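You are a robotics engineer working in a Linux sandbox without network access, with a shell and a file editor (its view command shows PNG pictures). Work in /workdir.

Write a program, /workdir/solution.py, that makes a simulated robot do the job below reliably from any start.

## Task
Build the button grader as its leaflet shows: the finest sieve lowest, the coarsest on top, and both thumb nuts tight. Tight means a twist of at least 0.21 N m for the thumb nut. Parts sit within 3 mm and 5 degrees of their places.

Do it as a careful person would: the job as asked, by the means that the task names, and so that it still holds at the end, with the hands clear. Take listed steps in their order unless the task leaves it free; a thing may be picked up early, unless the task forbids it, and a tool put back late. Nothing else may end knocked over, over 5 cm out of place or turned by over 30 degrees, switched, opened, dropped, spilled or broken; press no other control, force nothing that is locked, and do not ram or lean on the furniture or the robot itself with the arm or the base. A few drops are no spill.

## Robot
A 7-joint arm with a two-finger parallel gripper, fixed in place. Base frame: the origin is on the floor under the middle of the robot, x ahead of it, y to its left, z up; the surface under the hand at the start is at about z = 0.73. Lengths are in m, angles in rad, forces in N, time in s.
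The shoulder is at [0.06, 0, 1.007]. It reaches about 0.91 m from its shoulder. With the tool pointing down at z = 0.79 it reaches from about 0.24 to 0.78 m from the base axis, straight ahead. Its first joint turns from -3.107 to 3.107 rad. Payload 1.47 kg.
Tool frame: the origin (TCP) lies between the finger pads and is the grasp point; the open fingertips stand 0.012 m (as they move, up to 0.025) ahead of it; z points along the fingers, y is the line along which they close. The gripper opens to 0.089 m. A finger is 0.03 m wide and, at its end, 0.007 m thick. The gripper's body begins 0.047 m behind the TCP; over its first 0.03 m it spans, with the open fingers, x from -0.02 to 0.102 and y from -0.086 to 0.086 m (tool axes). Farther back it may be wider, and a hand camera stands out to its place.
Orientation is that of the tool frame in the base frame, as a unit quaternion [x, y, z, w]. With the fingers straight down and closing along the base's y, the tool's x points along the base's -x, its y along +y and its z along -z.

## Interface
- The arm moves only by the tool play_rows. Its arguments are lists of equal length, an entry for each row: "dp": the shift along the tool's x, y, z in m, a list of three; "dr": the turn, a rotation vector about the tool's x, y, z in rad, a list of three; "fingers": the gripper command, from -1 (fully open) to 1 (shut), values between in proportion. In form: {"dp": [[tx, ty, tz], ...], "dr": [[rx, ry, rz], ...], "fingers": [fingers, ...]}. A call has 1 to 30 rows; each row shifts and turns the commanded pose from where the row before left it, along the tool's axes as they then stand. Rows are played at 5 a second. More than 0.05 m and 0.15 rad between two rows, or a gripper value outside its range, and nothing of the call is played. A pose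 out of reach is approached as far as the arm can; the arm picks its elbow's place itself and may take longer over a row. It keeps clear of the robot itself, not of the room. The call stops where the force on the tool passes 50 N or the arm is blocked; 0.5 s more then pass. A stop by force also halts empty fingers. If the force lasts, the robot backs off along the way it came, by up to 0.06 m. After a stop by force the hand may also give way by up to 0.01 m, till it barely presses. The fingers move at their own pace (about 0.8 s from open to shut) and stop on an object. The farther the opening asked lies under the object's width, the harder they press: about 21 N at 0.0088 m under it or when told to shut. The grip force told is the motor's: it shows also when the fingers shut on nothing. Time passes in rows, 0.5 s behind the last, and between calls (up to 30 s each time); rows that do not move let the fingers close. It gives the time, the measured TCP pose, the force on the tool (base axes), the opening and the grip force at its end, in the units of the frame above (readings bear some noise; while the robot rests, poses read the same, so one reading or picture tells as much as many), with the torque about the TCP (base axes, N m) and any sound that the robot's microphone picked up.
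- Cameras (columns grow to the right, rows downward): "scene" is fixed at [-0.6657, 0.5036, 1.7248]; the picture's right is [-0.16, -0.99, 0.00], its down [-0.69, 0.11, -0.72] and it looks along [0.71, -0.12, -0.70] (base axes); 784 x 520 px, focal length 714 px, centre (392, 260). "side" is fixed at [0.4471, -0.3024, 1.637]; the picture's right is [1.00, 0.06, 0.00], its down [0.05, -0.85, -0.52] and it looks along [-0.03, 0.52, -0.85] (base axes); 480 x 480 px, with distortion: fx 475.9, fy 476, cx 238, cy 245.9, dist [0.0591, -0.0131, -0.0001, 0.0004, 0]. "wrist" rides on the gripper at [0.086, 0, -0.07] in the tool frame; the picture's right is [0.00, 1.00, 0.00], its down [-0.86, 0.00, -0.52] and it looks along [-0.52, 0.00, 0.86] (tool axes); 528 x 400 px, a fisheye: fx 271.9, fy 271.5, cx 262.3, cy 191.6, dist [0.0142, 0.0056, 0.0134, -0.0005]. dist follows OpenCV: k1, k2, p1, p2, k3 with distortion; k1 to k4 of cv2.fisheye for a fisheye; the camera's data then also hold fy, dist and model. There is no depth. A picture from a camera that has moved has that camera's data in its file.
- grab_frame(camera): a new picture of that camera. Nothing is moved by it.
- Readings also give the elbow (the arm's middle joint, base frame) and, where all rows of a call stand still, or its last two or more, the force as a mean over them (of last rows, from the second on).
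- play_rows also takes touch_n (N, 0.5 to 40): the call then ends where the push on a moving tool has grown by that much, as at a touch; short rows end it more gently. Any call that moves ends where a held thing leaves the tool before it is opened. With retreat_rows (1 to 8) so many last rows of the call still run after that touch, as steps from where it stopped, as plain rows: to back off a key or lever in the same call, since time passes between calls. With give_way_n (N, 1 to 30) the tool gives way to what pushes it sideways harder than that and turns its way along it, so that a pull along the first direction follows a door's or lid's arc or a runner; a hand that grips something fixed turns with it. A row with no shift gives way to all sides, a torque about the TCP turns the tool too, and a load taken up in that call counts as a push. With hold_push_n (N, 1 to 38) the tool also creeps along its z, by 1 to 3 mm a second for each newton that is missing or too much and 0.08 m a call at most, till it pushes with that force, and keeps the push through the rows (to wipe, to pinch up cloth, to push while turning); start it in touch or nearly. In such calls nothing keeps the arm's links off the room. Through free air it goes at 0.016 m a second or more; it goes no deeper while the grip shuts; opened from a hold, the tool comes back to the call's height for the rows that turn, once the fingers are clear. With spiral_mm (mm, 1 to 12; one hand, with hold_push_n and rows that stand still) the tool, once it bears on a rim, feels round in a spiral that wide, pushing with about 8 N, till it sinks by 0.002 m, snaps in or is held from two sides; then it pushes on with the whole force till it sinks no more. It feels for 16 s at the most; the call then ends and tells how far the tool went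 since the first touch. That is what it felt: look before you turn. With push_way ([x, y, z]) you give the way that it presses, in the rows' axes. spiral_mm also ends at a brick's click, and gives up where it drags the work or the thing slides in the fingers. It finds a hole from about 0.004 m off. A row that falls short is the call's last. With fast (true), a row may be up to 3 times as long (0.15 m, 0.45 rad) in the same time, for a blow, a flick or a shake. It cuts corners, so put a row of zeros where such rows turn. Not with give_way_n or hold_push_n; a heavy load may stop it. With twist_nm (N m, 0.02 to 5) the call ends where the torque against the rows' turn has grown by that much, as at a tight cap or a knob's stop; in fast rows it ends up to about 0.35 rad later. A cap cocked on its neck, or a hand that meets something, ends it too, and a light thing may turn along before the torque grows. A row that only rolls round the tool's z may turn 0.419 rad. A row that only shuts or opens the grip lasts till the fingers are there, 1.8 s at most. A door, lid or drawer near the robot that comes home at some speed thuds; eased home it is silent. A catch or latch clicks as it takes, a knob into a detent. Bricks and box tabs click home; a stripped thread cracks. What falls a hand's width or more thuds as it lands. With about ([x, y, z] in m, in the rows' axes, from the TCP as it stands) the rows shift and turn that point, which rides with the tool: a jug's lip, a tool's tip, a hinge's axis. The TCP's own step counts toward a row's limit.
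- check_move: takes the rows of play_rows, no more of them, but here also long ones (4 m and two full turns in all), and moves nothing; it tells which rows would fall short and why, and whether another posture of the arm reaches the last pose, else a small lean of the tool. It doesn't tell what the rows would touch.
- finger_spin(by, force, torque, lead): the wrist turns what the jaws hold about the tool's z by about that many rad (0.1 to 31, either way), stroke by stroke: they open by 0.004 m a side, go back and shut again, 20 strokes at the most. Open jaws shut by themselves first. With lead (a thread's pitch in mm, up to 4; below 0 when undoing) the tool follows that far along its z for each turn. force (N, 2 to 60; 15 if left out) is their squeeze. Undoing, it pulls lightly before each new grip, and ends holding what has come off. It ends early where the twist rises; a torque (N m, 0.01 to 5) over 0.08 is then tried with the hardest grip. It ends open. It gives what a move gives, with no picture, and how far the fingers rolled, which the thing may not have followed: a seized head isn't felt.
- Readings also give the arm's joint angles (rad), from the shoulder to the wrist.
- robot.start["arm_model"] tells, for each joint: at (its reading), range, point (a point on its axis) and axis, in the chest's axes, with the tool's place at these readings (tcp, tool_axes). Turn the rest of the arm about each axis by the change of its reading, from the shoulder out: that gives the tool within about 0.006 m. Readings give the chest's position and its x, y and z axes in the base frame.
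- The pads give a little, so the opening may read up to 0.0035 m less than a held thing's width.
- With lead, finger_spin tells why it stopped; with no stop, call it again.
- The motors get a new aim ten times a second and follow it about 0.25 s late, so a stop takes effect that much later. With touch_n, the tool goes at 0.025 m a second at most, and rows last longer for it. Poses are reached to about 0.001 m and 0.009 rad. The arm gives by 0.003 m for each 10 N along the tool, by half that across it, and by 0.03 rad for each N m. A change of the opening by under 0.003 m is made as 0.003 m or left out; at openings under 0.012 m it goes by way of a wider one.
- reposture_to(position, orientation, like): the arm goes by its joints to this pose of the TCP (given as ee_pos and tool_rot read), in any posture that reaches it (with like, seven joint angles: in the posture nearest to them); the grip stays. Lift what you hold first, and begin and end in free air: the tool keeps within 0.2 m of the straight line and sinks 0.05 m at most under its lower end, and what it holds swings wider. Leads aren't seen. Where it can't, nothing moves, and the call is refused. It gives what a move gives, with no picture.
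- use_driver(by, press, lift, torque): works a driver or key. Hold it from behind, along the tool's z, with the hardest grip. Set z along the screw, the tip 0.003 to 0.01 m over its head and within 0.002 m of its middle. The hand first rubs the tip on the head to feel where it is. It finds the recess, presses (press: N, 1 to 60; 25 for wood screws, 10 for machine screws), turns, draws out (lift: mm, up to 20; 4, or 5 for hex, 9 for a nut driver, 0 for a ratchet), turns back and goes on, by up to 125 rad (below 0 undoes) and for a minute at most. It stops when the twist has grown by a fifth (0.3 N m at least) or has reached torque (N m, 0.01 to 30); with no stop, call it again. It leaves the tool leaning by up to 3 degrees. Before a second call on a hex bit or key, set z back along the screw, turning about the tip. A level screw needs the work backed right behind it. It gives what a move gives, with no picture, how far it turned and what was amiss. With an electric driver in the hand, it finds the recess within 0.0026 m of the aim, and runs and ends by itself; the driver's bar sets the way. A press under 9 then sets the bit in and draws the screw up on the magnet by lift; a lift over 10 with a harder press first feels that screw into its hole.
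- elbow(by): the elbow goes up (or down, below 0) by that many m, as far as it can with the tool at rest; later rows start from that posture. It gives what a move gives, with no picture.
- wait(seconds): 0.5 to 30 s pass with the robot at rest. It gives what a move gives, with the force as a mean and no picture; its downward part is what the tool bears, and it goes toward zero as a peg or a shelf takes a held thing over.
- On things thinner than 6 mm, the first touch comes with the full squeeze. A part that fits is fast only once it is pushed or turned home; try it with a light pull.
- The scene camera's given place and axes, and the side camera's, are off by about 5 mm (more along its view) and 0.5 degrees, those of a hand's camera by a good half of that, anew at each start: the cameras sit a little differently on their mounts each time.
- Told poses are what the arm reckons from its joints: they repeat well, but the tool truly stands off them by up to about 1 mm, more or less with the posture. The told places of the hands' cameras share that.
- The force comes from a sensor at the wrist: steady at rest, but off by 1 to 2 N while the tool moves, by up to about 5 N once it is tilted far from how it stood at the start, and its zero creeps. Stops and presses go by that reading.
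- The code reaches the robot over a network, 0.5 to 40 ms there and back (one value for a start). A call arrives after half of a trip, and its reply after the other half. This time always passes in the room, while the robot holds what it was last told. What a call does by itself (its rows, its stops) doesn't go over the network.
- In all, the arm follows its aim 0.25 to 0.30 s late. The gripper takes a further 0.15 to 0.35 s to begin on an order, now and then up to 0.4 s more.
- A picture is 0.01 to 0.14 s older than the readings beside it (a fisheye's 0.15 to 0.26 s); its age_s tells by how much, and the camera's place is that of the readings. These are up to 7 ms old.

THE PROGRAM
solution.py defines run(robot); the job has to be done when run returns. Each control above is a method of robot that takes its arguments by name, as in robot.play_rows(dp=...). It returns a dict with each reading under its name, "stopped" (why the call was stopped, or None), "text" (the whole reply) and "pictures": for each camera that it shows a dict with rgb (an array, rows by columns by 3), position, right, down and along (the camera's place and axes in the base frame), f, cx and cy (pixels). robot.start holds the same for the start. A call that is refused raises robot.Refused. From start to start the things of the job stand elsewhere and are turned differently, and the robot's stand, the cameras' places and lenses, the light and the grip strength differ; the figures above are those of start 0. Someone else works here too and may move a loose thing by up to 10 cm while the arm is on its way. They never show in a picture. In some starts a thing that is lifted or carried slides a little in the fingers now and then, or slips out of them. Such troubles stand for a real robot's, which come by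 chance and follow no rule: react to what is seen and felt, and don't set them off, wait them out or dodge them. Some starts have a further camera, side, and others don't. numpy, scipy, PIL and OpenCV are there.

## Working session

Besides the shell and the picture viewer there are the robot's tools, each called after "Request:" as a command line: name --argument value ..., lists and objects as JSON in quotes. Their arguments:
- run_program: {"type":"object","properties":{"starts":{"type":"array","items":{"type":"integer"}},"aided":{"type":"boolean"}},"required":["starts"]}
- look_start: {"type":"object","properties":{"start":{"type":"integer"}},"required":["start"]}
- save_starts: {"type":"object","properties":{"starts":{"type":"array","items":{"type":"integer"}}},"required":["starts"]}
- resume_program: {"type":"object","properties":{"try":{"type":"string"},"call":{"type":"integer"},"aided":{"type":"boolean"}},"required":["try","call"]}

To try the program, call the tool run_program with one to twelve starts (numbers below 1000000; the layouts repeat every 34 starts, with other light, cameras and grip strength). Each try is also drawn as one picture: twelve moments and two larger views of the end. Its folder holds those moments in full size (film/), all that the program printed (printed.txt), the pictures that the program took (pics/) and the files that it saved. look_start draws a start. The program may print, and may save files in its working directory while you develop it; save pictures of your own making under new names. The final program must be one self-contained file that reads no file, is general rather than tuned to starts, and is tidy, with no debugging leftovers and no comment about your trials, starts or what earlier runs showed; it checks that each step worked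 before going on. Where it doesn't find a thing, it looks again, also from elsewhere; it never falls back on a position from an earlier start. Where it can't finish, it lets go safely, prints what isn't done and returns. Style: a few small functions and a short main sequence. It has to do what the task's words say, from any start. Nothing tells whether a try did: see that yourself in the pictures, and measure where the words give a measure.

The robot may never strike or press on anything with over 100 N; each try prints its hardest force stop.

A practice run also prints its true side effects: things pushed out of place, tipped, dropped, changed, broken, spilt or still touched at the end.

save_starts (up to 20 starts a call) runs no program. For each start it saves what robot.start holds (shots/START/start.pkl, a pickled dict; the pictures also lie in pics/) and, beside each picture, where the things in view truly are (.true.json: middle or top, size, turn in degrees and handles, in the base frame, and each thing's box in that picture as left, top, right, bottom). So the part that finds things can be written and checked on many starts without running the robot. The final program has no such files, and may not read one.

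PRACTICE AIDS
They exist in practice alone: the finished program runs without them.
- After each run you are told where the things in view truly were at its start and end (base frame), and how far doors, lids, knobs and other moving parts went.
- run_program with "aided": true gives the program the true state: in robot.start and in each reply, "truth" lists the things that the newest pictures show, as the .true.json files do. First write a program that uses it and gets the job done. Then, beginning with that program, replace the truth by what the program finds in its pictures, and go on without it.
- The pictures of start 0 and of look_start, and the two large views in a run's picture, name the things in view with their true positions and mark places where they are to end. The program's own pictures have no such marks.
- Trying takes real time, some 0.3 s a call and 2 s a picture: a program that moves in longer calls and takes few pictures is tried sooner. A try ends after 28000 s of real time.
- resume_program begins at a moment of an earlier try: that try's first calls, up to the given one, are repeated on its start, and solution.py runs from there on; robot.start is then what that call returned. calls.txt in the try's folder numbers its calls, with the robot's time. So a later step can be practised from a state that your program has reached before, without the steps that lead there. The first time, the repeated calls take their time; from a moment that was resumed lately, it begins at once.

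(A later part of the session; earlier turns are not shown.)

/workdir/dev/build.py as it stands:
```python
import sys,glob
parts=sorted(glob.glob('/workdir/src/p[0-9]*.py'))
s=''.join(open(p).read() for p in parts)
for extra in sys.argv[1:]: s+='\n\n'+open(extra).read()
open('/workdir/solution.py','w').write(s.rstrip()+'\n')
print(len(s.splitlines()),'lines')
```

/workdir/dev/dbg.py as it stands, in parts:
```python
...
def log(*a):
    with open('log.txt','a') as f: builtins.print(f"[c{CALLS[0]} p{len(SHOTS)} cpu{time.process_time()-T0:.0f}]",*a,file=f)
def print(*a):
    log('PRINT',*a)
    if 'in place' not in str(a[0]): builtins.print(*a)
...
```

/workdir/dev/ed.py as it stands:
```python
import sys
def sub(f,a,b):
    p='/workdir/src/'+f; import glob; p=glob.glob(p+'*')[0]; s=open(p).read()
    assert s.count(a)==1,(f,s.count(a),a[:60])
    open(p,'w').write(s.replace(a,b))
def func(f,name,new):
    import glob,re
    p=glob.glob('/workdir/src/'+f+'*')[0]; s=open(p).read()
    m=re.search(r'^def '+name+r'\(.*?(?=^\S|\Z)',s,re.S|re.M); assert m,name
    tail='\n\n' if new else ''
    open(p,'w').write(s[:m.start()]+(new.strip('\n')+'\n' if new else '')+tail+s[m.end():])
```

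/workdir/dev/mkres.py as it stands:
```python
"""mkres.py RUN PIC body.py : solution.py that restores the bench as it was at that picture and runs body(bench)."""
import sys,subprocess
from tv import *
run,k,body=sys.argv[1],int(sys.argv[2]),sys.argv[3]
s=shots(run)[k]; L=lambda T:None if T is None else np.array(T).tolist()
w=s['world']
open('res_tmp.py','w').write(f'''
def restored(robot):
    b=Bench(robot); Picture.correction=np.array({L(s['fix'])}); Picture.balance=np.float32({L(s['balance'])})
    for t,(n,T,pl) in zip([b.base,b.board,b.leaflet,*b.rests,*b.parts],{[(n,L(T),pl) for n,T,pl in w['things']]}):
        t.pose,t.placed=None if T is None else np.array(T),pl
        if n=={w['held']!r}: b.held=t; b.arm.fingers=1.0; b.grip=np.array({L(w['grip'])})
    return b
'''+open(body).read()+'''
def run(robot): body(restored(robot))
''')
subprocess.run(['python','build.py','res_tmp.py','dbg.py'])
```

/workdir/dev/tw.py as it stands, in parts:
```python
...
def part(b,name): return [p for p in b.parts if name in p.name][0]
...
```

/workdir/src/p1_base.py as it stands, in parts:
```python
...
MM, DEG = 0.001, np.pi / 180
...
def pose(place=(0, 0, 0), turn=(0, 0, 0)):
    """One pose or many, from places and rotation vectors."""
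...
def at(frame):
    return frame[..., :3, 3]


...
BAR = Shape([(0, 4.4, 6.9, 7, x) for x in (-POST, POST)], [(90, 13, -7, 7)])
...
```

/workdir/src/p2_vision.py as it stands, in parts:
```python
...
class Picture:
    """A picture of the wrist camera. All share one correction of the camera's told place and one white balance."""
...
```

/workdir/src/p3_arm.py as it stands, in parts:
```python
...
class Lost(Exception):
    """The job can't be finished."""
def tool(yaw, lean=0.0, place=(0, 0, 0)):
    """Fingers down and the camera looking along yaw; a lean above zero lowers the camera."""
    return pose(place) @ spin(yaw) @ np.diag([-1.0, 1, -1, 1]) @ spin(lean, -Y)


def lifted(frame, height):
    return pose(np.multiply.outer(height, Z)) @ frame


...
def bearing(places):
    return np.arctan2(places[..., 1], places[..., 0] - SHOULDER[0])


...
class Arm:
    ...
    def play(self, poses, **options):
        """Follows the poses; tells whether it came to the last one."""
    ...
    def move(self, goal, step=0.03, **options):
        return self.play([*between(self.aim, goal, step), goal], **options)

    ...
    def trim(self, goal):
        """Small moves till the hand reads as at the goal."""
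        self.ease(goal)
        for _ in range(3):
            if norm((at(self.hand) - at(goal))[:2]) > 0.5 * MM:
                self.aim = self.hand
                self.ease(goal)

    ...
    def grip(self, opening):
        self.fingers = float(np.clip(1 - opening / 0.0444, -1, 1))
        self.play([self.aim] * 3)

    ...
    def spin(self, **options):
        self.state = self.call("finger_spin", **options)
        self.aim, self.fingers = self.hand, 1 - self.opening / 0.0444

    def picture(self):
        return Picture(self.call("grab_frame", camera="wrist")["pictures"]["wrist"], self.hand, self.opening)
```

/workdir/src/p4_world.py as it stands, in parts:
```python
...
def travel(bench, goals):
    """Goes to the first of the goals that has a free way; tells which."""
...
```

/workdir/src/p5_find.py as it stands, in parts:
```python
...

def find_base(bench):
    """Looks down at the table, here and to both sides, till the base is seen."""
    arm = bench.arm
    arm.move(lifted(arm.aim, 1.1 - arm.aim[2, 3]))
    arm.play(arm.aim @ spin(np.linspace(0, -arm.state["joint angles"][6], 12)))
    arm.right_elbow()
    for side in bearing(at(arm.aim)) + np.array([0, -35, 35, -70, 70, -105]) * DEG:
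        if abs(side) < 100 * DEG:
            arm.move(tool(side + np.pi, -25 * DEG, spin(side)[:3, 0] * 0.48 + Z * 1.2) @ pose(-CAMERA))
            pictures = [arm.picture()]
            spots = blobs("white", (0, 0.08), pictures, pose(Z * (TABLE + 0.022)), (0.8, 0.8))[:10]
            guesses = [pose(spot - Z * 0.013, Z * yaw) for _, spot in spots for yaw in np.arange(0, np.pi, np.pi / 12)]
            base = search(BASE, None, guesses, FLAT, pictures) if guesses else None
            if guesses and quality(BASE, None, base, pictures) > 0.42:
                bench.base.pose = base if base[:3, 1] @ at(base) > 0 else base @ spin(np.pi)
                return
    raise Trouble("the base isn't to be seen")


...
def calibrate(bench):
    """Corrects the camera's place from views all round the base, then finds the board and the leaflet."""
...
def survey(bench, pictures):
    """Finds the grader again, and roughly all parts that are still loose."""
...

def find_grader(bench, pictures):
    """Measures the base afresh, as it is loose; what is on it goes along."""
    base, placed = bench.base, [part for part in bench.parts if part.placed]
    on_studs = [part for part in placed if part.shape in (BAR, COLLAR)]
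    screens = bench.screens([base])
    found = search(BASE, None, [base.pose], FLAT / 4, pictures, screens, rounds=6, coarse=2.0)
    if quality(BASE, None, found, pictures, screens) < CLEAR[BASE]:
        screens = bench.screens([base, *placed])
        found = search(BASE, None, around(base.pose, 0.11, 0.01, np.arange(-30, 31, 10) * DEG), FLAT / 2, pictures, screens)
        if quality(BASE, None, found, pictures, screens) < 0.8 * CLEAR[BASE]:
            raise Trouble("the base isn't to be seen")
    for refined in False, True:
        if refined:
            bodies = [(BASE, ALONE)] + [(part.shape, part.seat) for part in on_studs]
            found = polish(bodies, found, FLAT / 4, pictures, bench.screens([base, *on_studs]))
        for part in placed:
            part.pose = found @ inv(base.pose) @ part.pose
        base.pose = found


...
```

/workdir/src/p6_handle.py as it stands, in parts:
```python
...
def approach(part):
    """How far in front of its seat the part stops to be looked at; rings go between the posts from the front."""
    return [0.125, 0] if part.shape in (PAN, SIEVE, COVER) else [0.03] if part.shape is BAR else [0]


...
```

Request:
resume_program --try "022_start11" --call 353 --aided true

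```text
start 11: the program ran to its end; ended at 637 s after 103 calls; force stops 0; side effects: grader bar is still touched; picture: runs/024_start11/film.png
truly, at the start (base frame, m): catch pan middle [0.69, -0.056, 0.752], turned -43.0 degrees; blue sieve middle [0.302, 0.408, 0.753], turned 141.0 degrees; green sieve middle [0.679, 0.276, 0.753], turned -45.0 degrees; yellow sieve middle [0.322, 0.633, 0.753], turned -45.0 degrees; orange sieve middle [0.517, 0.128, 0.753], turned 5.0 degrees; red sieve middle [0.417, 0.537, 0.753], turned -45.0 degrees; sieve cover middle [0.183, 0.548, 0.753], turned 62.0 degrees; clamp bar middle [0.421, 0.279, 0.758], turned -45.0 degrees; spacer collar middle [0.759, 0.045, 0.747], turned 16.0 degrees; spacer collar middle [0.826, 0.264, 0.742], turned -162.0 degrees; thumb nut middle [0.649, 0.156, 0.749], turned 52.0 degrees; thumb nut middle [0.706, 0.063, 0.749], turned 118.0 degrees
truly, at the end (base frame, m): catch pan middle [0.531, 0.389, 0.769], turned 49.0 degrees; blue sieve middle [0.531, 0.389, 0.79], turned -46.0 degrees; green sieve middle [0.531, 0.388, 0.811], turned -46.0 degrees; yellow sieve middle [0.53, 0.389, 0.832], turned -45.0 degrees; orange sieve middle [0.53, 0.389, 0.853], turned -45.0 degrees; red sieve middle [0.53, 0.389, 0.874], turned -45.0 degrees; sieve cover middle [0.53, 0.389, 0.895], turned 32.0 degrees; clamp bar middle [0.53, 0.389, 0.963], turned -46.0 degrees; spacer collar middle [0.759, 0.045, 0.747], turned 16.0 degrees; spacer collar middle [0.826, 0.264, 0.742], turned -162.0 degrees; thumb nut middle [0.649, 0.156, 0.749], turned 52.0 degrees; thumb nut middle [0.706, 0.063, 0.749], turned 118.0 degrees; grader base middle [0.53, 0.389, 0.846], turned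 -45.0 degrees; grader board middle [0.495, 0.354, 0.74], turned -45.0 degrees; button grader leaflet middle [0.666, 0.626, 0.863], turned -56.0 degrees
placed 7 calls 103 pics 26 cpu 11 t 637.5
```

```bash
cd /workdir/dev; grep "find_grader\|TRY\|measure_grip" ../runs/024_start11/log.txt | sed 's/  */ /g' | cut -c1-200
```

```text
[c3 p1 cpu0] q measure_grip None 0.59
[c3 p1 cpu0] measure_grip clamp bar at [439.1 297.2 973.8] tilt 0.2 yaw -45.0 | err [ 0.1 -0.8 0.8] ttilt 0 tyaw -45.0 part-in-hand [ 0.3 0.1 19.7] lean 0.0 w 26.0
[c3 p1 cpu1] q find_grader None 0.58
[c3 p1 cpu1] find_grader at [531.1 389.4 739. ] tilt 0.0 yaw -44.9 | err [ 1.1 0.4 -107. ] ttilt 0 tyaw -45.0
[c6 p2 cpu1] q measure_grip None 0.62
[c6 p2 cpu1] measure_grip clamp bar at [460. 318.8 972.5] tilt 0.3 yaw -45.0 | err [ 0. -0.2 1.5] ttilt 0 tyaw -45.0 part-in-hand [ 0.2 0. 20.1] lean 0.1 w 26.0
[c6 p2 cpu2] q find_grader None 0.53
[c6 p2 cpu2] find_grader at [530.3 388.8 739. ] tilt 0.0 yaw -44.9 | err [ 0.3 -0.2 -107. ] ttilt 0 tyaw -45.0
[c9 p3 cpu2] q measure_grip None 0.54
[c9 p3 cpu2] measure_grip clamp bar at [481.4 339.6 973.4] tilt 0.2 yaw -45.0 | err [ 0.4 -0.4 1.4] ttilt 0 tyaw -45.0 part-in-hand [ 0.2 0.3 19.6] lean 0.2 w 26.0
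[c9 p3 cpu2] q find_grader None 0.55
[c9 p3 cpu2] find_grader at [530.7 388.7 739. ] tilt 0.0 yaw -44.9 | err [ 0.7 -0.3 -107. ] ttilt 0 tyaw -45.0
[c12 p4 cpu3] q measure_grip None 0.59
[c12 p4 cpu3] measure_grip clamp bar at [495.9 353.5 972.8] tilt 0.4 yaw -45.0 | err [ 0.9 -0.5 0.8] ttilt 0 tyaw -45.0 part-in-hand [ 0.9 0.2 20. ] lean 0.4 w 26.0
[c12 p4 cpu3] q find_grader None 0.49
[c12 p4 cpu3] find_grader at [530.3 387.8 739. ] tilt 0.0 yaw -44.9 | err [ 0.3 -1.2 -107. ] ttilt 0 tyaw -45.0
[c15 p5 cpu3] q measure_grip None 0.55
[c15 p5 cpu3] measure_grip clamp bar at [509.4 367.9 973.2] tilt 0.3 yaw -45.0 | err [ 0.4 -1.1 1.2] ttilt 1 tyaw -45.0 part-in-hand [ 0.4 0.3 19.9] lean 0.4 w 26.0
[c15 p5 cpu4] q find_grader None 0.47
[c15 p5 cpu4] find_grader at [530.7 388.3 739. ] tilt 0.0 yaw -45.2 | err [ 0.7 -0.7 -107. ] ttilt 0 tyaw -45.0
[c18 p6 cpu4] q measure_grip None 0.62
[c18 p6 cpu4] measure_grip clamp bar at [531.2 389.1 972.4] tilt 0.2 yaw -45.0 | err [ 0.2 -0.9 1.4] ttilt 1 tyaw -45.0 part-in-hand [ 0.5 0. 19.9] lean 0.4 w 26.0
[c18 p6 cpu5] q find_grader None 0.55
[c18 p6 cpu5] find_grader at [532.8 385.6 739. ] tilt 0.0 yaw -45.1 | err [ 2.8 -3.4 -107. ] ttilt 0 tyaw -45.0
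[c21 p7 cpu5] q measure_grip None 0.63
[c21 p7 cpu5] measure_grip clamp bar at [552.1 410.5 972.8] tilt 0.0 yaw -45.0 | err [ 0.1 -0.5 0.8] ttilt 1 tyaw -45.0 part-in-hand [ 0. -0.1 19.9] lean 0.3 w 26.0
[c21 p7 cpu6] q find_grader None 0.58
[c21 p7 cpu6] find_grader at [530.4 388.3 739. ] tilt 0.0 yaw -45.0 | err [ 0.4 -0.7 -107. ] ttilt 0 tyaw -45.0
[c24 p8 cpu6] q measure_grip None 0.67
[c24 p8 cpu6] measure_grip clamp bar at [573.4 431.5 972.4] tilt 0.1 yaw -45.0 | err [ 0.4 -0.5 1.4] ttilt 1 tyaw -45.0 part-in-hand [ 0.1 0.1 19.6] lean 0.4 w 26.0
[c24 p8 cpu7] q find_grader None 0.54
[c24 p8 cpu7] find_grader at [530.1 388.1 739. ] tilt 0.0 yaw -45.2 | err [ 0.1 -0.9 -107. ] ttilt 0 tyaw -45.0
[c24 p8 cpu10] q find_grader None 0.39
[c24 p8 cpu10] find_grader at [530.3 388.3 739. ] tilt 0.0 yaw -45.1 | err [ 0.3 -0.7 -107. ] ttilt 0 tyaw -45.0
[c26 p8 cpu10] TRY 0 0 0 before [0.02, 0.13, 48.41, 0.02, -0.08, 0.1] after [0.09, 0.2, 36.81, 0.02, -0.08, 0.1]
[c33 p9 cpu10] TRY 0.5 0 0 before [0.37, 0.06, 46.61, 0.02, -0.08, 0.1] after [0.44, -0.01, 34.51, 0.02, -0.08, 0.1]
[c37 p10 cpu10] TRY -0.5 0 0 before [-0.62, -0.37, 46.71, 0.02, -0.08, 0.1] after [-0.55, -0.16, 34.41, 0.02, -0.08, 0.1]
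[c41 p11 cpu10] TRY 1 0 0 before [0.94, -0.37, 46.61, 0.02, -0.08, 0.1] after [0.94, -0.37, 34.11, 0.02, -0.08, 0.1]
[c45 p12 cpu10] TRY -1 0 0 before [-0.83, 0.13, 46.41, 0.02, -0.08, 0.1] after [-1.04, -0.08, 34.51, 0.02, -0.08, 0.1]
[c49 p13 cpu10] TRY 1.5 0 0 before [1.79, -0.36, 47.31, 0.02, -0.08, 0.1] after [1.94, -0.4, 44.81, -0.08, -0.12, 0.1]
[c53 p14 cpu10] TRY -1.5 0 0 before [-1.54, 0.13, 46.61, 0.02, -0.08, 0.1] after [-0.93, -0.14, 40.71, 0.07, -0.18, 0.1]
[c58 p15 cpu10] TRY 0 0.5 0 before [0.21, 0.53, 46.71, -0.04, -0.22, -0.01] after [-0.0, 0.74, 35.41, -0.04, -0.22, -0.01]
[c62 p16 cpu10] TRY 0 -0.5 0 before [-0.21, -0.46, 47.51, -0.04, -0.22, -0.01] after [-0.14, -0.53, 35.21, -0.04, -0.22, -0.01]
[c66 p17 cpu10] TRY 0 1 0 before [-0.14, 0.88, 46.81, -0.04, -0.22, -0.01] after [-0.21, 0.96, 35.01, -0.04, -0.22, -0.01]
[c70 p18 cpu10] TRY 0 -1 0 before [0.35, -1.17, 47.31, -0.04, -0.22, -0.01] after [0.28, -0.81, 35.21, -0.04, -0.22, -0.01]
[c76 p19 cpu10] TRY 0 1.5 0 before [-0.09, 1.91, 47.11, 0.06, 0.44, -0.01] after [0.27, 1.98, 45.31, 0.06, 0.44, -0.16]
[c82 p20 cpu10] TRY 0 -1.5 0 before [-0.05, -1.29, 47.01, 0.02, 0.54, -0.01] after [-0.26, -0.94, 35.11, 0.02, 0.54, -0.01]
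[c87 p21 cpu10] TRY 0 0 0.4 before [-0.1, 0.17, 47.31, 0.34, 0.06, 0.46] after [-0.31, 0.38, 34.61, 0.34, 0.06, 0.46]
[c91 p22 cpu10] TRY 0 0 -0.4 before [-0.21, 0.25, 47.01, -0.04, -0.22, -0.37] after [-0.35, 0.53, 35.11, -0.04, -0.22, -0.26]
[c96 p23 cpu10] TRY 0 0 0.8 before [0.08, -0.2, 46.51, 0.3, 0.16, 0.72] after [-0.03, 0.24, 34.81, 0.34, 0.06, 0.71]
[c100 p24 cpu10] TRY 0 0 -0.8 before [-0.03, -0.05, 46.91, 0.34, 0.06, -0.52] after [-0.1, 0.17, 34.61, 0.34, 0.06, -0.52]
[c103 p26 cpu10] q measure_grip None 0.65
[c103 p26 cpu10] measure_grip clamp bar at [530.2 388.7 964.1] tilt 0.2 yaw -45.6 | err [ 0.2 -0.3 1.1] ttilt 1 tyaw -46.0 part-in-hand [-0.2 0.3 19.8] lean 0.5 w 26.0
[c103 p26 cpu11] q find_grader None 0.55
[c103 p26 cpu11] find_grader at [532. 387. 739.] tilt 0.0 yaw -45.4 | err [ 2. -2. -107.] ttilt 0 tyaw -45.0
```

```bash
cd /workdir/dev; cat > e1.py <<'E'
from ed import *
sub('p6','[0.03] if part.shape is BAR else [0]','[0.085] if part.shape is BAR else [0]')
sub('p6','''"""How far in front of its seat the part stops to be looked at; rings go between the posts from the front."""''','''"""How far in front of its seat the part stops for a look; rings go between the posts, and the bar would hide them."""''')
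sub('p5','''def find_base(bench):
    """Looks down at the table, here and to both sides, till the base is seen."""''','''def find_base(bench, aside):
    """Looks down at the table, turned aside by an angle and then to both sides of that, till the base is seen."""''')
sub('p5','bearing(at(arm.aim)) + np.array([0, -35','bearing(at(arm.aim)) + aside + np.array([0, -35')
sub('p5','''def find_grader(bench, pictures):''','''def get_bearings(bench):
    """Finds the base, the camera's true place and the parts; where that fails, it begins again from elsewhere."""
    for aside in np.array([0, 15, -30, 45]) * DEG:
        try:
            find_base(bench, aside)
            return survey(bench, calibrate(bench))
        except Trouble as trouble:
            print(f"{trouble}; looking again")
            Picture.correction, bench.board.pose, bench.leaflet.pose = np.eye(4), None, None
    raise Lost("the grader's base isn't to be found")


def find_grader(bench, pictures):''')
sub('p6','''        find_base(bench)
        survey(bench, calibrate(bench))
''','''        get_bearings(bench)
''')
E
python e1.py
cat > b2.py <<'E'
def body(b):
    arm=b.arm
    for p in b.parts[-2:]:
        p.pose=b.base.pose@p.seat; p.placed=True
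    arm.move(lifted(arm.aim,1.06-arm.aim[2,3]))
    for p in b.parts[-2:]:
        hand=tool(bearing(at(p.pose))+np.pi,0,at(p.pose)+Z*0.0205)
        travel(b,[lifted(hand,0.05)]); arm.grip(0.045)
        pic=arm.picture(); log('BEFORE',[(x['centre'],x['yaw']) for x in pic.truth if x['name'] in('thumb nut','grader base')])
        arm.trim(hand); arm.grip(0); arm.play([arm.aim]*3)
        log('M0',arm.state['moment'],arm.state['grasp_force'])
        for k in range(14):
            arm.play([arm.aim@spin(0.015),arm.aim@spin(0.015)]); 
            log('M',k,arm.state['moment'],'%.2f'%(np.arctan2(arm.hand[1,0],arm.hand[0,0])/DEG),[(x['yaw']) for x in arm.state.get('truth',[]) if x['name'] in('thumb nut','grader base')])
            if abs(arm.state['moment'][2])>0.27: break
        arm.grip(0.045); arm.move(lifted(arm.aim,0.05))
        pic=arm.picture(); log('AFTER',[(x['centre'],x['yaw']) for x in pic.truth if x['name'] in('thumb nut','grader base')])
E
python mkres.py 022_start11 136 b2.py; tail -3 ../runs/022_start11/calls.txt
```

```text
1268 lines
624 1229.6 s play_rows
625 1229.6 s grab_frame
626 1232.0 s play_rows
```

Request:
resume_program --try "022_start11" --call 626 --aided true

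```text
start 11: the program ran to its end; ended at 1278 s after 43 calls; force stops 0; side effects: none; picture: runs/025_start11/film.png
truly, at the start (base frame, m): catch pan middle [0.69, -0.056, 0.752], turned -43.0 degrees; blue sieve middle [0.302, 0.408, 0.753], turned 141.0 degrees; green sieve middle [0.679, 0.276, 0.753], turned -45.0 degrees; yellow sieve middle [0.322, 0.633, 0.753], turned -45.0 degrees; orange sieve middle [0.517, 0.128, 0.753], turned 5.0 degrees; red sieve middle [0.417, 0.537, 0.753], turned -45.0 degrees; sieve cover middle [0.183, 0.548, 0.753], turned 62.0 degrees; clamp bar middle [0.421, 0.279, 0.758], turned -45.0 degrees; spacer collar middle [0.759, 0.045, 0.747], turned 16.0 degrees; spacer collar middle [0.826, 0.264, 0.742], turned -162.0 degrees; thumb nut middle [0.649, 0.156, 0.749], turned 52.0 degrees; thumb nut middle [0.706, 0.063, 0.749], turned 118.0 degrees
truly, at the end (base frame, m): catch pan middle [0.531, 0.389, 0.769], turned 49.0 degrees; blue sieve middle [0.531, 0.389, 0.79], turned -46.0 degrees; green sieve middle [0.531, 0.388, 0.811], turned -46.0 degrees; yellow sieve middle [0.53, 0.389, 0.832], turned -45.0 degrees; orange sieve middle [0.53, 0.389, 0.853], turned -45.0 degrees; red sieve middle [0.53, 0.389, 0.874], turned -45.0 degrees; sieve cover middle [0.529, 0.389, 0.895], turned 32.0 degrees; clamp bar middle [0.53, 0.388, 0.917], turned -45.0 degrees; spacer collar middle [0.582, 0.336, 0.932], turned 50.0 degrees; spacer collar middle [0.477, 0.441, 0.932], turned -147.0 degrees; thumb nut middle [0.478, 0.441, 0.95], turned 59.0 degrees; thumb nut middle [0.583, 0.337, 0.95], turned 128.0 degrees; grader base middle [0.53, 0.389, 0.846], turned -45.0 degrees; grader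 board middle [0.495, 0.353, 0.74], turned -45.0 degrees; button grader leaflet middle [0.666, 0.626, 0.863], turned -56.0 degrees
placed 12 calls 43 pics 4 cpu 0 t 1278.3
```

```bash
cd /workdir/dev; cut -c1-220 ../runs/025_start11/log.txt
```

```text
[c5 p1 cpu0] BEFORE [([0.478, 0.441, 0.95], 59.0), ([0.583, 0.337, 0.95], 128.0), ([0.53, 0.389, 0.846], -45.0)]
[c11 p1 cpu0] M0 [-0.02, -0.06, -0.04] 27.6
[c12 p1 cpu0] M 0 [0.01, 0.03, 0.08] 31.94 [59.0, 128.0, -45.0]
[c13 p1 cpu0] M 1 [-0.04, 0.01, 0.05] 30.96 [59.0, 128.0, -45.0]
[c14 p1 cpu0] M 2 [-0.03, -0.05, 0.01] 30.13 [59.0, 128.0, -45.0]
[c15 p1 cpu0] M 3 [-0.02, -0.01, 0.03] 29.07 [59.0, 128.0, -45.0]
[c16 p1 cpu0] M 4 [-0.08, -0.03, 0.01] 28.49 [59.0, 128.0, -45.0]
[c17 p1 cpu0] M 5 [-0.05, -0.01, -0.03] 27.41 [59.0, 128.0, -45.0]
[c18 p1 cpu0] M 6 [-0.04, 0.0, -0.04] 26.60 [59.0, 128.0, -45.0]
[c19 p1 cpu0] M 7 [-0.02, 0.04, -0.03] 25.77 [59.0, 128.0, -45.0]
[c20 p1 cpu0] M 8 [-0.02, 0.03, 0.04] 24.96 [59.0, 128.0, -45.0]
[c21 p1 cpu0] M 9 [0.01, 0.1, 0.08] 24.24 [59.0, 128.0, -45.0]
[c22 p1 cpu0] M 10 [0.03, 0.05, 0.14] 23.54 [59.0, 128.0, -45.0]
[c23 p1 cpu0] M 11 [-0.1, -0.03, 0.17] 22.84 [59.0, 128.0, -45.0]
[c24 p1 cpu0] M 12 [-0.08, -0.01, 0.22] 22.01 [59.0, 128.0, -45.0]
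[c25 p1 cpu0] M 13 [-0.03, 0.08, 0.24] 20.98 [59.0, 128.0, -45.0]
[c28 p2 cpu0] AFTER [([0.478, 0.441, 0.95], 59.0), ([0.583, 0.337, 0.95], 128.0), ([0.53, 0.389, 0.846], -45.0)]
[c32 p3 cpu0] BEFORE [([0.478, 0.441, 0.95], 59.0), ([0.583, 0.337, 0.95], 128.0), ([0.53, 0.389, 0.846], -45.0)]
[c35 p3 cpu0] M0 [-0.09, -0.14, -0.05] 27.6
[c36 p3 cpu0] M 0 [-0.01, 0.04, 0.08] 45.79 [59.0, 128.0, -45.0]
[c37 p3 cpu0] M 1 [0.0, 0.05, 0.13] 45.03 [59.0, 128.0, -45.0]
[c38 p3 cpu0] M 2 [0.03, 0.08, 0.15] 44.30 [59.0, 128.0, -45.0]
[c39 p3 cpu0] M 3 [-0.04, 0.02, 0.22] 43.43 [59.0, 128.0, -45.0]
[c40 p3 cpu0] M 4 [-0.1, -0.01, 0.29] 42.56 [59.0, 128.0, -45.0]
[c43 p4 cpu0] AFTER [([0.478, 0.441, 0.95], 59.0), ([0.583, 0.337, 0.95], 128.0), ([0.53, 0.389, 0.846], -45.0)]
```

```bash
cd /workdir/dev; python build.py dbg.py; df -h /workdir | tail -1; du -sh ../runs
```

```text
1240 lines
/dev/vda        252G  3.8G   78G   5% /
2.2G	../runs
```

Request:
run_program --starts '[60,105,106,123,116,124,111,134]' --aided true

```text
start 60: the program ran to its end; ended at 1770 s after 1913 calls; force stops 0; side effects: none; picture: runs/026_start60/film.png
truly, at the start (base frame, m): catch pan middle [0.791, 0.059, 0.753], turned 16.0 degrees; blue sieve middle [0.276, 0.301, 0.753], turned -44.0 degrees; green sieve middle [0.643, 0.17, 0.753], turned -45.0 degrees; yellow sieve middle [0.286, 0.527, 0.753], turned -45.0 degrees; orange sieve middle [0.498, 0.035, 0.753], turned -79.0 degrees; red sieve middle [0.382, 0.431, 0.753], turned -45.0 degrees; sieve cover middle [0.154, 0.453, 0.753], turned -143.0 degrees; clamp bar middle [0.385, 0.173, 0.758], turned -45.0 degrees; spacer collar middle [0.759, -0.073, 0.738], turned -16.0 degrees; spacer collar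 middle [0.672, -0.17, 0.738], turned -161.0 degrees; thumb nut middle [0.639, -0.037, 0.749], turned -89.0 degrees; thumb nut middle [0.735, -0.13, 0.74], turned 60.0 degrees; grader board middle [0.46, 0.247, 0.74], turned -45.0 degrees
truly, at the end (base frame, m): catch pan middle [0.495, 0.282, 0.769], turned 1.0 degrees; blue sieve middle [0.495, 0.282, 0.79], turned -47.0 degrees; green sieve middle [0.495, 0.283, 0.811], turned -45.0 degrees; yellow sieve middle [0.495, 0.282, 0.832], turned -45.0 degrees; orange sieve middle [0.495, 0.283, 0.853], turned -44.0 degrees; red sieve middle [0.494, 0.283, 0.874], turned -43.0 degrees; sieve cover middle [0.495, 0.284, 0.895], turned 178.0 degrees; clamp bar middle [0.495, 0.284, 0.917], turned -45.0 degrees; spacer collar middle [0.547, 0.23, 0.932], turned 43.0 degrees; spacer collar middle [0.442, 0.335, 0.932], turned -74.0 degrees; thumb nut middle [0.547, 0.231, 0.95], turned -22.0 degrees; thumb nut middle [0.443, 0.335, 0.95], turned 39.0 degrees; grader base middle [0.495, 0.283, 0.846], turned -45.0 degrees; grader board middle [0.46, 0.247, 0.74], turned -45.0 degrees; button grader leaflet middle [0.684, 0.479, 0.863], turned -55.0 degrees
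orange sieve: stopped in row 7: the held thing left the tool; the commanded pose is now the measured one
cover: the fingers didn't get it
right thumb nut: no free way; looking again
right thumb nut: no free way; looking again
right thumb nut: no free way; looking again
right thumb nut: the fingers met something
right thumb nut: no free way; looking again
right thumb nut: no free way
right thumb nut: no free way; looking again
right thumb nut: no free way
right thumb nut: no free way; looking again
right thumb nut: no free way
right thumb nut: no free way
right thumb nut: no free way; looking again
placed 12 calls 1913 pics 187 cpu 180 t 1769.8

start 105: the program ran to its end; ended at 1047 s after 456 calls; force stops 0; side effects: none; picture: runs/026_start105/film.png
truly, at the start (base frame, m): catch pan middle [0.781, 0.164, 0.752], turned -100.0 degrees; blue sieve middle [0.234, 0.333, 0.753], turned 131.0 degrees; green sieve middle [0.608, 0.205, 0.753], turned -45.0 degrees; yellow sieve middle [0.251, 0.562, 0.753], turned -45.0 degrees; orange sieve middle [0.506, 0.103, 0.753], turned -45.0 degrees; red sieve middle [0.346, 0.467, 0.753], turned -45.0 degrees; sieve cover middle [0.126, 0.427, 0.753], turned 78.0 degrees; clamp bar middle [0.35, 0.209, 0.758], turned -45.0 degrees; spacer collar middle [0.689, 0.074, 0.747], turned 87.0 degrees; spacer collar middle [0.772, -0.006, 0.738], turned -167.0 degrees; thumb nut middle [0.583, -0.015, 0.749], turned -98.0 degrees; thumb nut middle [0.738, 0.049, 0.749], turned 119.0 degrees; grader board middle [0.424, 0.283, 0.74], turned -45.0 degrees; grader base middle [0.46, 0.318, 0.846], turned -45.0 degrees
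truly, at the end (base frame, m): catch pan middle [0.46, 0.318, 0.769], turned -100.0 degrees; blue sieve middle [0.46, 0.319, 0.79], turned -46.0 degrees; green sieve middle [0.46, 0.319, 0.811], turned -45.0 degrees; yellow sieve middle [0.46, 0.318, 0.832], turned -45.0 degrees; orange sieve middle [0.46, 0.318, 0.853], turned -48.0 degrees; red sieve middle [0.46, 0.318, 0.874], turned -46.0 degrees; sieve cover middle [0.461, 0.318, 0.895], turned 47.0 degrees; clamp bar middle [0.46, 0.319, 0.917], turned -45.0 degrees; spacer collar middle [0.512, 0.266, 0.932], turned 117.0 degrees; spacer collar middle [0.407, 0.37, 0.932], turned -76.0 degrees; thumb nut middle [0.407, 0.371, 0.95], turned -129.0 degrees; thumb nut middle [0.512, 0.266, 0.95], turned 87.0 degrees; grader base middle [0.46, 0.318, 0.846], turned -45.0 degrees; grader board middle [0.424, 0.283, 0.74], turned -45.0 degrees; button grader leaflet middle [0.608, 0.548, 0.863], turned -36.0 degrees
placed 12 calls 456 pics 108 cpu 86 t 1046.8

start 106: the program ran to its end; ended at 1460 s after 646 calls; force stops 0; side effects: none; picture: runs/026_start106/film.png
truly, at the start (base frame, m): catch pan middle [0.751, 0.197, 0.751], turned -157.0 degrees; blue sieve middle [0.155, 0.346, 0.753], turned 85.0 degrees; green sieve middle [0.573, 0.24, 0.753], turned -45.0 degrees; yellow sieve middle [0.216, 0.598, 0.753], turned -45.0 degrees; orange sieve middle [0.47, 0.138, 0.753], turned -45.0 degrees; red sieve middle [0.311, 0.502, 0.753], turned -45.0 degrees; sieve cover middle [0.113, 0.495, 0.753], turned -45.0 degrees; clamp bar middle [0.315, 0.244, 0.758], turned -45.0 degrees; spacer collar middle [0.528, 0.072, 0.747], turned -36.0 degrees; spacer collar middle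 [0.623, 0.026, 0.747], turned -118.0 degrees; thumb nut middle [0.586, -0.004, 0.749], turned -141.0 degrees; thumb nut middle [0.58, -0.073, 0.749], turned 109.0 degrees; grader base middle [0.424, 0.354, 0.846], turned -45.0 degrees; grader board middle [0.389, 0.318, 0.74], turned -45.0 degrees; button grader leaflet middle [0.55, 0.596, 0.863], turned -47.0 degrees
truly, at the end (base frame, m): catch pan middle [0.424, 0.353, 0.769], turned -172.0 degrees; blue sieve middle [0.424, 0.353, 0.79], turned -45.0 degrees; green sieve middle [0.425, 0.354, 0.811], turned -45.0 degrees; yellow sieve middle [0.424, 0.354, 0.832], turned -46.0 degrees; orange sieve middle [0.424, 0.353, 0.853], turned -47.0 degrees; red sieve middle [0.424, 0.354, 0.874], turned -46.0 degrees; sieve cover middle [0.425, 0.353, 0.895], turned -74.0 degrees; clamp bar middle [0.425, 0.353, 0.917], turned -45.0 degrees; spacer collar middle [0.373, 0.406, 0.932], turned 12.0 degrees; spacer collar middle [0.477, 0.301, 0.932], turned -119.0 degrees; thumb nut middle [0.372, 0.406, 0.95], turned -55.0 degrees; thumb nut middle [0.477, 0.301, 0.95], turned 132.0 degrees; grader base middle [0.424, 0.354, 0.846], turned -45.0 degrees; grader board middle [0.389, 0.318, 0.74], turned -45.0 degrees; button grader leaflet middle [0.55, 0.596, 0.863], turned -47.0 degrees
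green sieve: something is in the way
cover: the fingers didn't get it
clamp bar: it doesn't go onto its seat
placed 12 calls 646 pics 144 cpu 117 t 1460.3

start 123: the program ran to its end; ended at 1167 s after 545 calls; force stops 0; side effects: none; picture: runs/026_start123/film.png
truly, at the start (base frame, m): catch pan middle [0.656, 0.022, 0.75], turned 46.0 degrees; blue sieve middle [0.133, 0.371, 0.753], turned -48.0 degrees; green sieve middle [0.537, 0.276, 0.753], turned -45.0 degrees; yellow sieve middle [0.18, 0.633, 0.753], turned -45.0 degrees; orange sieve middle [0.373, 0.127, 0.753], turned 49.0 degrees; red sieve middle [0.276, 0.537, 0.753], turned -45.0 degrees; sieve cover middle [0.026, 0.552, 0.753], turned -103.0 degrees; clamp bar middle [0.279, 0.279, 0.758], turned -45.0 degrees; spacer collar middle [0.601, 0.105, 0.747], turned -27.0 degrees; spacer collar middle [0.667, 0.204, 0.747], turned 55.0 degrees; thumb nut middle [0.52, -0.031, 0.749], turned -146.0 degrees; thumb nut middle [0.701, 0.108, 0.749], turned 73.0 degrees; grader base middle [0.389, 0.389, 0.846], turned -45.0 degrees; grader board middle [0.354, 0.354, 0.74], turned -45.0 degrees
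truly, at the end (base frame, m): catch pan middle [0.388, 0.388, 0.769], turned 165.0 degrees; blue sieve middle [0.388, 0.388, 0.79], turned -44.0 degrees; green sieve middle [0.389, 0.388, 0.811], turned -45.0 degrees; yellow sieve middle [0.389, 0.388, 0.832], turned -46.0 degrees; orange sieve middle [0.389, 0.387, 0.853], turned -46.0 degrees; red sieve middle [0.388, 0.388, 0.874], turned -46.0 degrees; sieve cover middle [0.388, 0.388, 0.895], turned -149.0 degrees; clamp bar middle [0.388, 0.389, 0.917], turned -46.0 degrees; spacer collar middle [0.439, 0.334, 0.932], turned 5.0 degrees; spacer collar middle [0.336, 0.441, 0.932], turned 100.0 degrees; thumb nut middle [0.337, 0.441, 0.95], turned -110.0 degrees; thumb nut middle [0.44, 0.335, 0.95], turned 78.0 degrees; grader base middle [0.388, 0.388, 0.846], turned -46.0 degrees; grader board middle [0.353, 0.354, 0.74], turned -45.0 degrees; button grader leaflet middle [0.624, 0.502, 0.863], turned -52.0 degrees
clamp bar: something is in the way
placed 12 calls 545 pics 119 cpu 91 t 1167.0

start 116: the program ran to its end; ended at 1140 s after 516 calls; force stops 0; side effects: none; picture: runs/026_start116/film.png
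truly, at the start (base frame, m): catch pan middle [0.704, 0.11, 0.753], turned -45.0 degrees; blue sieve middle [0.198, 0.314, 0.753], turned 122.0 degrees; green sieve middle [0.608, 0.205, 0.753], turned -45.0 degrees; yellow sieve middle [0.251, 0.562, 0.753], turned -45.0 degrees; orange sieve middle [0.465, 0.076, 0.753], turned -40.0 degrees; red sieve middle [0.346, 0.467, 0.753], turned -45.0 degrees; sieve cover middle [0.148, 0.46, 0.753], turned -45.0 degrees; clamp bar middle [0.35, 0.209, 0.758], turned -45.0 degrees; spacer collar middle [0.685, -0.083, 0.741], turned -127.0 degrees; spacer collar middle [0.574, -0.085, 0.747], turned 115.0 degrees; thumb nut middle [0.734, -0.035, 0.74], turned 95.0 degrees; thumb nut middle [0.577, -0.021, 0.749], turned -46.0 degrees; grader base middle [0.46, 0.318, 0.846], turned -45.0 degrees; grader board middle [0.424, 0.283, 0.74], turned -45.0 degrees; button grader leaflet middle [0.589, 0.535, 0.863], turned -40.0 degrees
truly, at the end (base frame, m): catch pan middle [0.46, 0.318, 0.769], turned 75.0 degrees; blue sieve middle [0.46, 0.318, 0.79], turned -45.0 degrees; green sieve middle [0.46, 0.318, 0.811], turned -45.0 degrees; yellow sieve middle [0.46, 0.318, 0.832], turned -45.0 degrees; orange sieve middle [0.46, 0.317, 0.853], turned -45.0 degrees; red sieve middle [0.46, 0.318, 0.874], turned -46.0 degrees; sieve cover middle [0.46, 0.318, 0.895], turned -74.0 degrees; clamp bar middle [0.46, 0.318, 0.917], turned -45.0 degrees; spacer collar middle [0.512, 0.266, 0.932], turned -134.0 degrees; spacer collar middle [0.408, 0.371, 0.932], turned 178.0 degrees; thumb nut middle [0.407, 0.371, 0.95], turned 132.0 degrees; thumb nut middle [0.512, 0.266, 0.95], turned -34.0 degrees; grader base middle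 [0.46, 0.318, 0.846], turned -45.0 degrees; grader board middle [0.424, 0.283, 0.74], turned -45.0 degrees; button grader leaflet middle [0.589, 0.535, 0.863], turned -40.0 degrees
right thumb nut: the fingers didn't get it
placed 12 calls 516 pics 120 cpu 97 t 1139.5

start 124: the program ran to its end; ended at 1418 s after 572 calls; force stops 0; side effects: none; picture: runs/026_start124/film.png
truly, at the start (base frame, m): catch pan middle [0.695, 0.25, 0.752], turned 61.0 degrees; blue sieve middle [0.135, 0.409, 0.753], turned -34.0 degrees; green sieve middle [0.537, 0.276, 0.753], turned -45.0 degrees; yellow sieve middle [0.18, 0.633, 0.753], turned -45.0 degrees; orange sieve middle [0.39, 0.168, 0.753], turned -139.0 degrees; red sieve middle [0.276, 0.537, 0.753], turned -45.0 degrees; sieve cover middle [0.028, 0.525, 0.753], turned 104.0 degrees; clamp bar middle [0.279, 0.279, 0.758], turned -45.0 degrees; spacer collar middle [0.598, 0.008, 0.747], turned 89.0 degrees; spacer collar middle [0.491, 0.08, 0.747], turned 9.0 degrees; thumb nut middle [0.676, 0.057, 0.744], turned -132.0 degrees; thumb nut middle [0.542, 0.142, 0.749], turned 152.0 degrees; grader base middle [0.389, 0.389, 0.846], turned -45.0 degrees; grader board middle [0.354, 0.354, 0.74], turned -45.0 degrees; button grader leaflet middle [0.589, 0.579, 0.863], turned -46.0 degrees
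truly, at the end (base frame, m): catch pan middle [0.389, 0.388, 0.769], turned 59.0 degrees; blue sieve middle [0.389, 0.388, 0.79], turned -44.0 degrees; green sieve middle [0.389, 0.389, 0.811], turned -44.0 degrees; yellow sieve middle [0.389, 0.388, 0.832], turned -46.0 degrees; orange sieve middle [0.389, 0.388, 0.853], turned -46.0 degrees; red sieve middle [0.388, 0.389, 0.874], turned -46.0 degrees; sieve cover middle [0.389, 0.389, 0.895], turned 58.0 degrees; clamp bar middle [0.389, 0.389, 0.917], turned -45.0 degrees; spacer collar middle [0.441, 0.336, 0.932], turned 133.0 degrees; spacer collar middle [0.337, 0.441, 0.932], turned 52.0 degrees; thumb nut middle [0.441, 0.336, 0.95], turned -127.0 degrees; thumb nut middle [0.337, 0.441, 0.95], turned 165.0 degrees; grader base middle [0.389, 0.389, 0.846], turned -45.0 degrees; grader board middle [0.354, 0.354, 0.74], turned -45.0 degrees; button grader leaflet middle [0.589, 0.579, 0.863], turned -46.0 degrees
placed 12 calls 572 pics 126 cpu 105 t 1418.0

start 111: the program ran to its end; ended at 1155 s after 506 calls; force stops 0; side effects: none; picture: runs/026_start111/film.png
truly, at the start (base frame, m): catch pan middle [0.704, 0.188, 0.753], turned 108.0 degrees; blue sieve middle [0.144, 0.433, 0.753], turned 56.0 degrees; green sieve middle [0.537, 0.276, 0.753], turned -45.0 degrees; yellow sieve middle [0.18, 0.633, 0.753], turned -45.0 degrees; orange sieve middle [0.464, 0.185, 0.753], turned -44.0 degrees; red sieve middle [0.276, 0.537, 0.753], turned -45.0 degrees; sieve cover middle [0.027, 0.509, 0.753], turned 64.0 degrees; clamp bar middle [0.279, 0.279, 0.758], turned -45.0 degrees; spacer collar middle [0.409, 0.08, 0.747], turned -45.0 degrees; spacer collar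 middle [0.626, 0.299, 0.747], turned -15.0 degrees; thumb nut middle [0.558, -0.05, 0.742], turned 119.0 degrees; thumb nut middle [0.455, 0.052, 0.749], turned 155.0 degrees; grader base middle [0.389, 0.389, 0.846], turned -45.0 degrees; grader board middle [0.354, 0.354, 0.74], turned -45.0 degrees; button grader leaflet middle [0.526, 0.624, 0.863], turned -46.0 degrees
truly, at the end (base frame, m): catch pan middle [0.389, 0.389, 0.769], turned 48.0 degrees; blue sieve middle [0.388, 0.389, 0.79], turned -45.0 degrees; green sieve middle [0.389, 0.389, 0.811], turned -44.0 degrees; yellow sieve middle [0.389, 0.389, 0.832], turned -45.0 degrees; orange sieve middle [0.389, 0.389, 0.853], turned -46.0 degrees; red sieve middle [0.389, 0.39, 0.874], turned -47.0 degrees; sieve cover middle [0.389, 0.389, 0.895], turned 19.0 degrees; clamp bar middle [0.389, 0.39, 0.917], turned -45.0 degrees; spacer collar middle [0.336, 0.442, 0.932], turned 17.0 degrees; spacer collar middle [0.441, 0.336, 0.932], turned 2.0 degrees; thumb nut middle [0.441, 0.337, 0.95], turned 160.0 degrees; thumb nut middle [0.337, 0.441, 0.95], turned -168.0 degrees; grader base middle [0.389, 0.389, 0.846], turned -45.0 degrees; grader board middle [0.354, 0.354, 0.74], turned -45.0 degrees; button grader leaflet middle [0.526, 0.624, 0.863], turned -46.0 degrees
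placed 12 calls 506 pics 120 cpu 131 t 1155.1

start 134: the program ran to its end; ended at 1285 s after 616 calls; force stops 0; side effects: none; picture: runs/026_start134/film.png
truly, at the start (base frame, m): catch pan middle [0.625, 0.096, 0.753], turned 150.0 degrees; blue sieve middle [0.168, 0.363, 0.753], turned 37.0 degrees; green sieve middle [0.573, 0.24, 0.753], turned -45.0 degrees; yellow sieve middle [0.216, 0.598, 0.753], turned -45.0 degrees; orange sieve middle [0.474, 0.168, 0.753], turned 55.0 degrees; red sieve middle [0.311, 0.502, 0.753], turned -45.0 degrees; sieve cover middle [0.071, 0.467, 0.753], turned -90.0 degrees; clamp bar middle [0.315, 0.244, 0.758], turned -45.0 degrees; spacer collar middle [0.738, 0.041, 0.741], turned 47.0 degrees; spacer collar middle [0.477, 0.016, 0.747], turned 98.0 degrees; thumb nut middle [0.541, 0.019, 0.749], turned -132.0 degrees; thumb nut middle [0.581, -0.083, 0.749], turned -79.0 degrees; grader base middle [0.424, 0.354, 0.846], turned -45.0 degrees; grader board middle [0.389, 0.318, 0.74], turned -45.0 degrees
truly, at the end (base frame, m): catch pan middle [0.425, 0.354, 0.769], turned -91.0 degrees; blue sieve middle [0.424, 0.354, 0.79], turned -45.0 degrees; green sieve middle [0.424, 0.353, 0.811], turned -45.0 degrees; yellow sieve middle [0.425, 0.354, 0.832], turned -45.0 degrees; orange sieve middle [0.424, 0.354, 0.853], turned -45.0 degrees; red sieve middle [0.424, 0.354, 0.874], turned -45.0 degrees; sieve cover middle [0.423, 0.354, 0.895], turned -134.0 degrees; clamp bar middle [0.425, 0.355, 0.917], turned -45.0 degrees; spacer collar middle [0.477, 0.302, 0.932], turned 107.0 degrees; spacer collar middle [0.372, 0.406, 0.932], turned 147.0 degrees; thumb nut middle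 [0.372, 0.406, 0.95], turned -111.0 degrees; thumb nut middle [0.477, 0.302, 0.95], turned -67.0 degrees; grader base middle [0.425, 0.354, 0.846], turned -45.0 degrees; grader board middle [0.389, 0.318, 0.74], turned -45.0 degrees; button grader leaflet middle [0.596, 0.529, 0.863], turned -45.0 degrees
clamp bar: it doesn't go onto its seat
placed 12 calls 616 pics 133 cpu 100 t 1285.4
```

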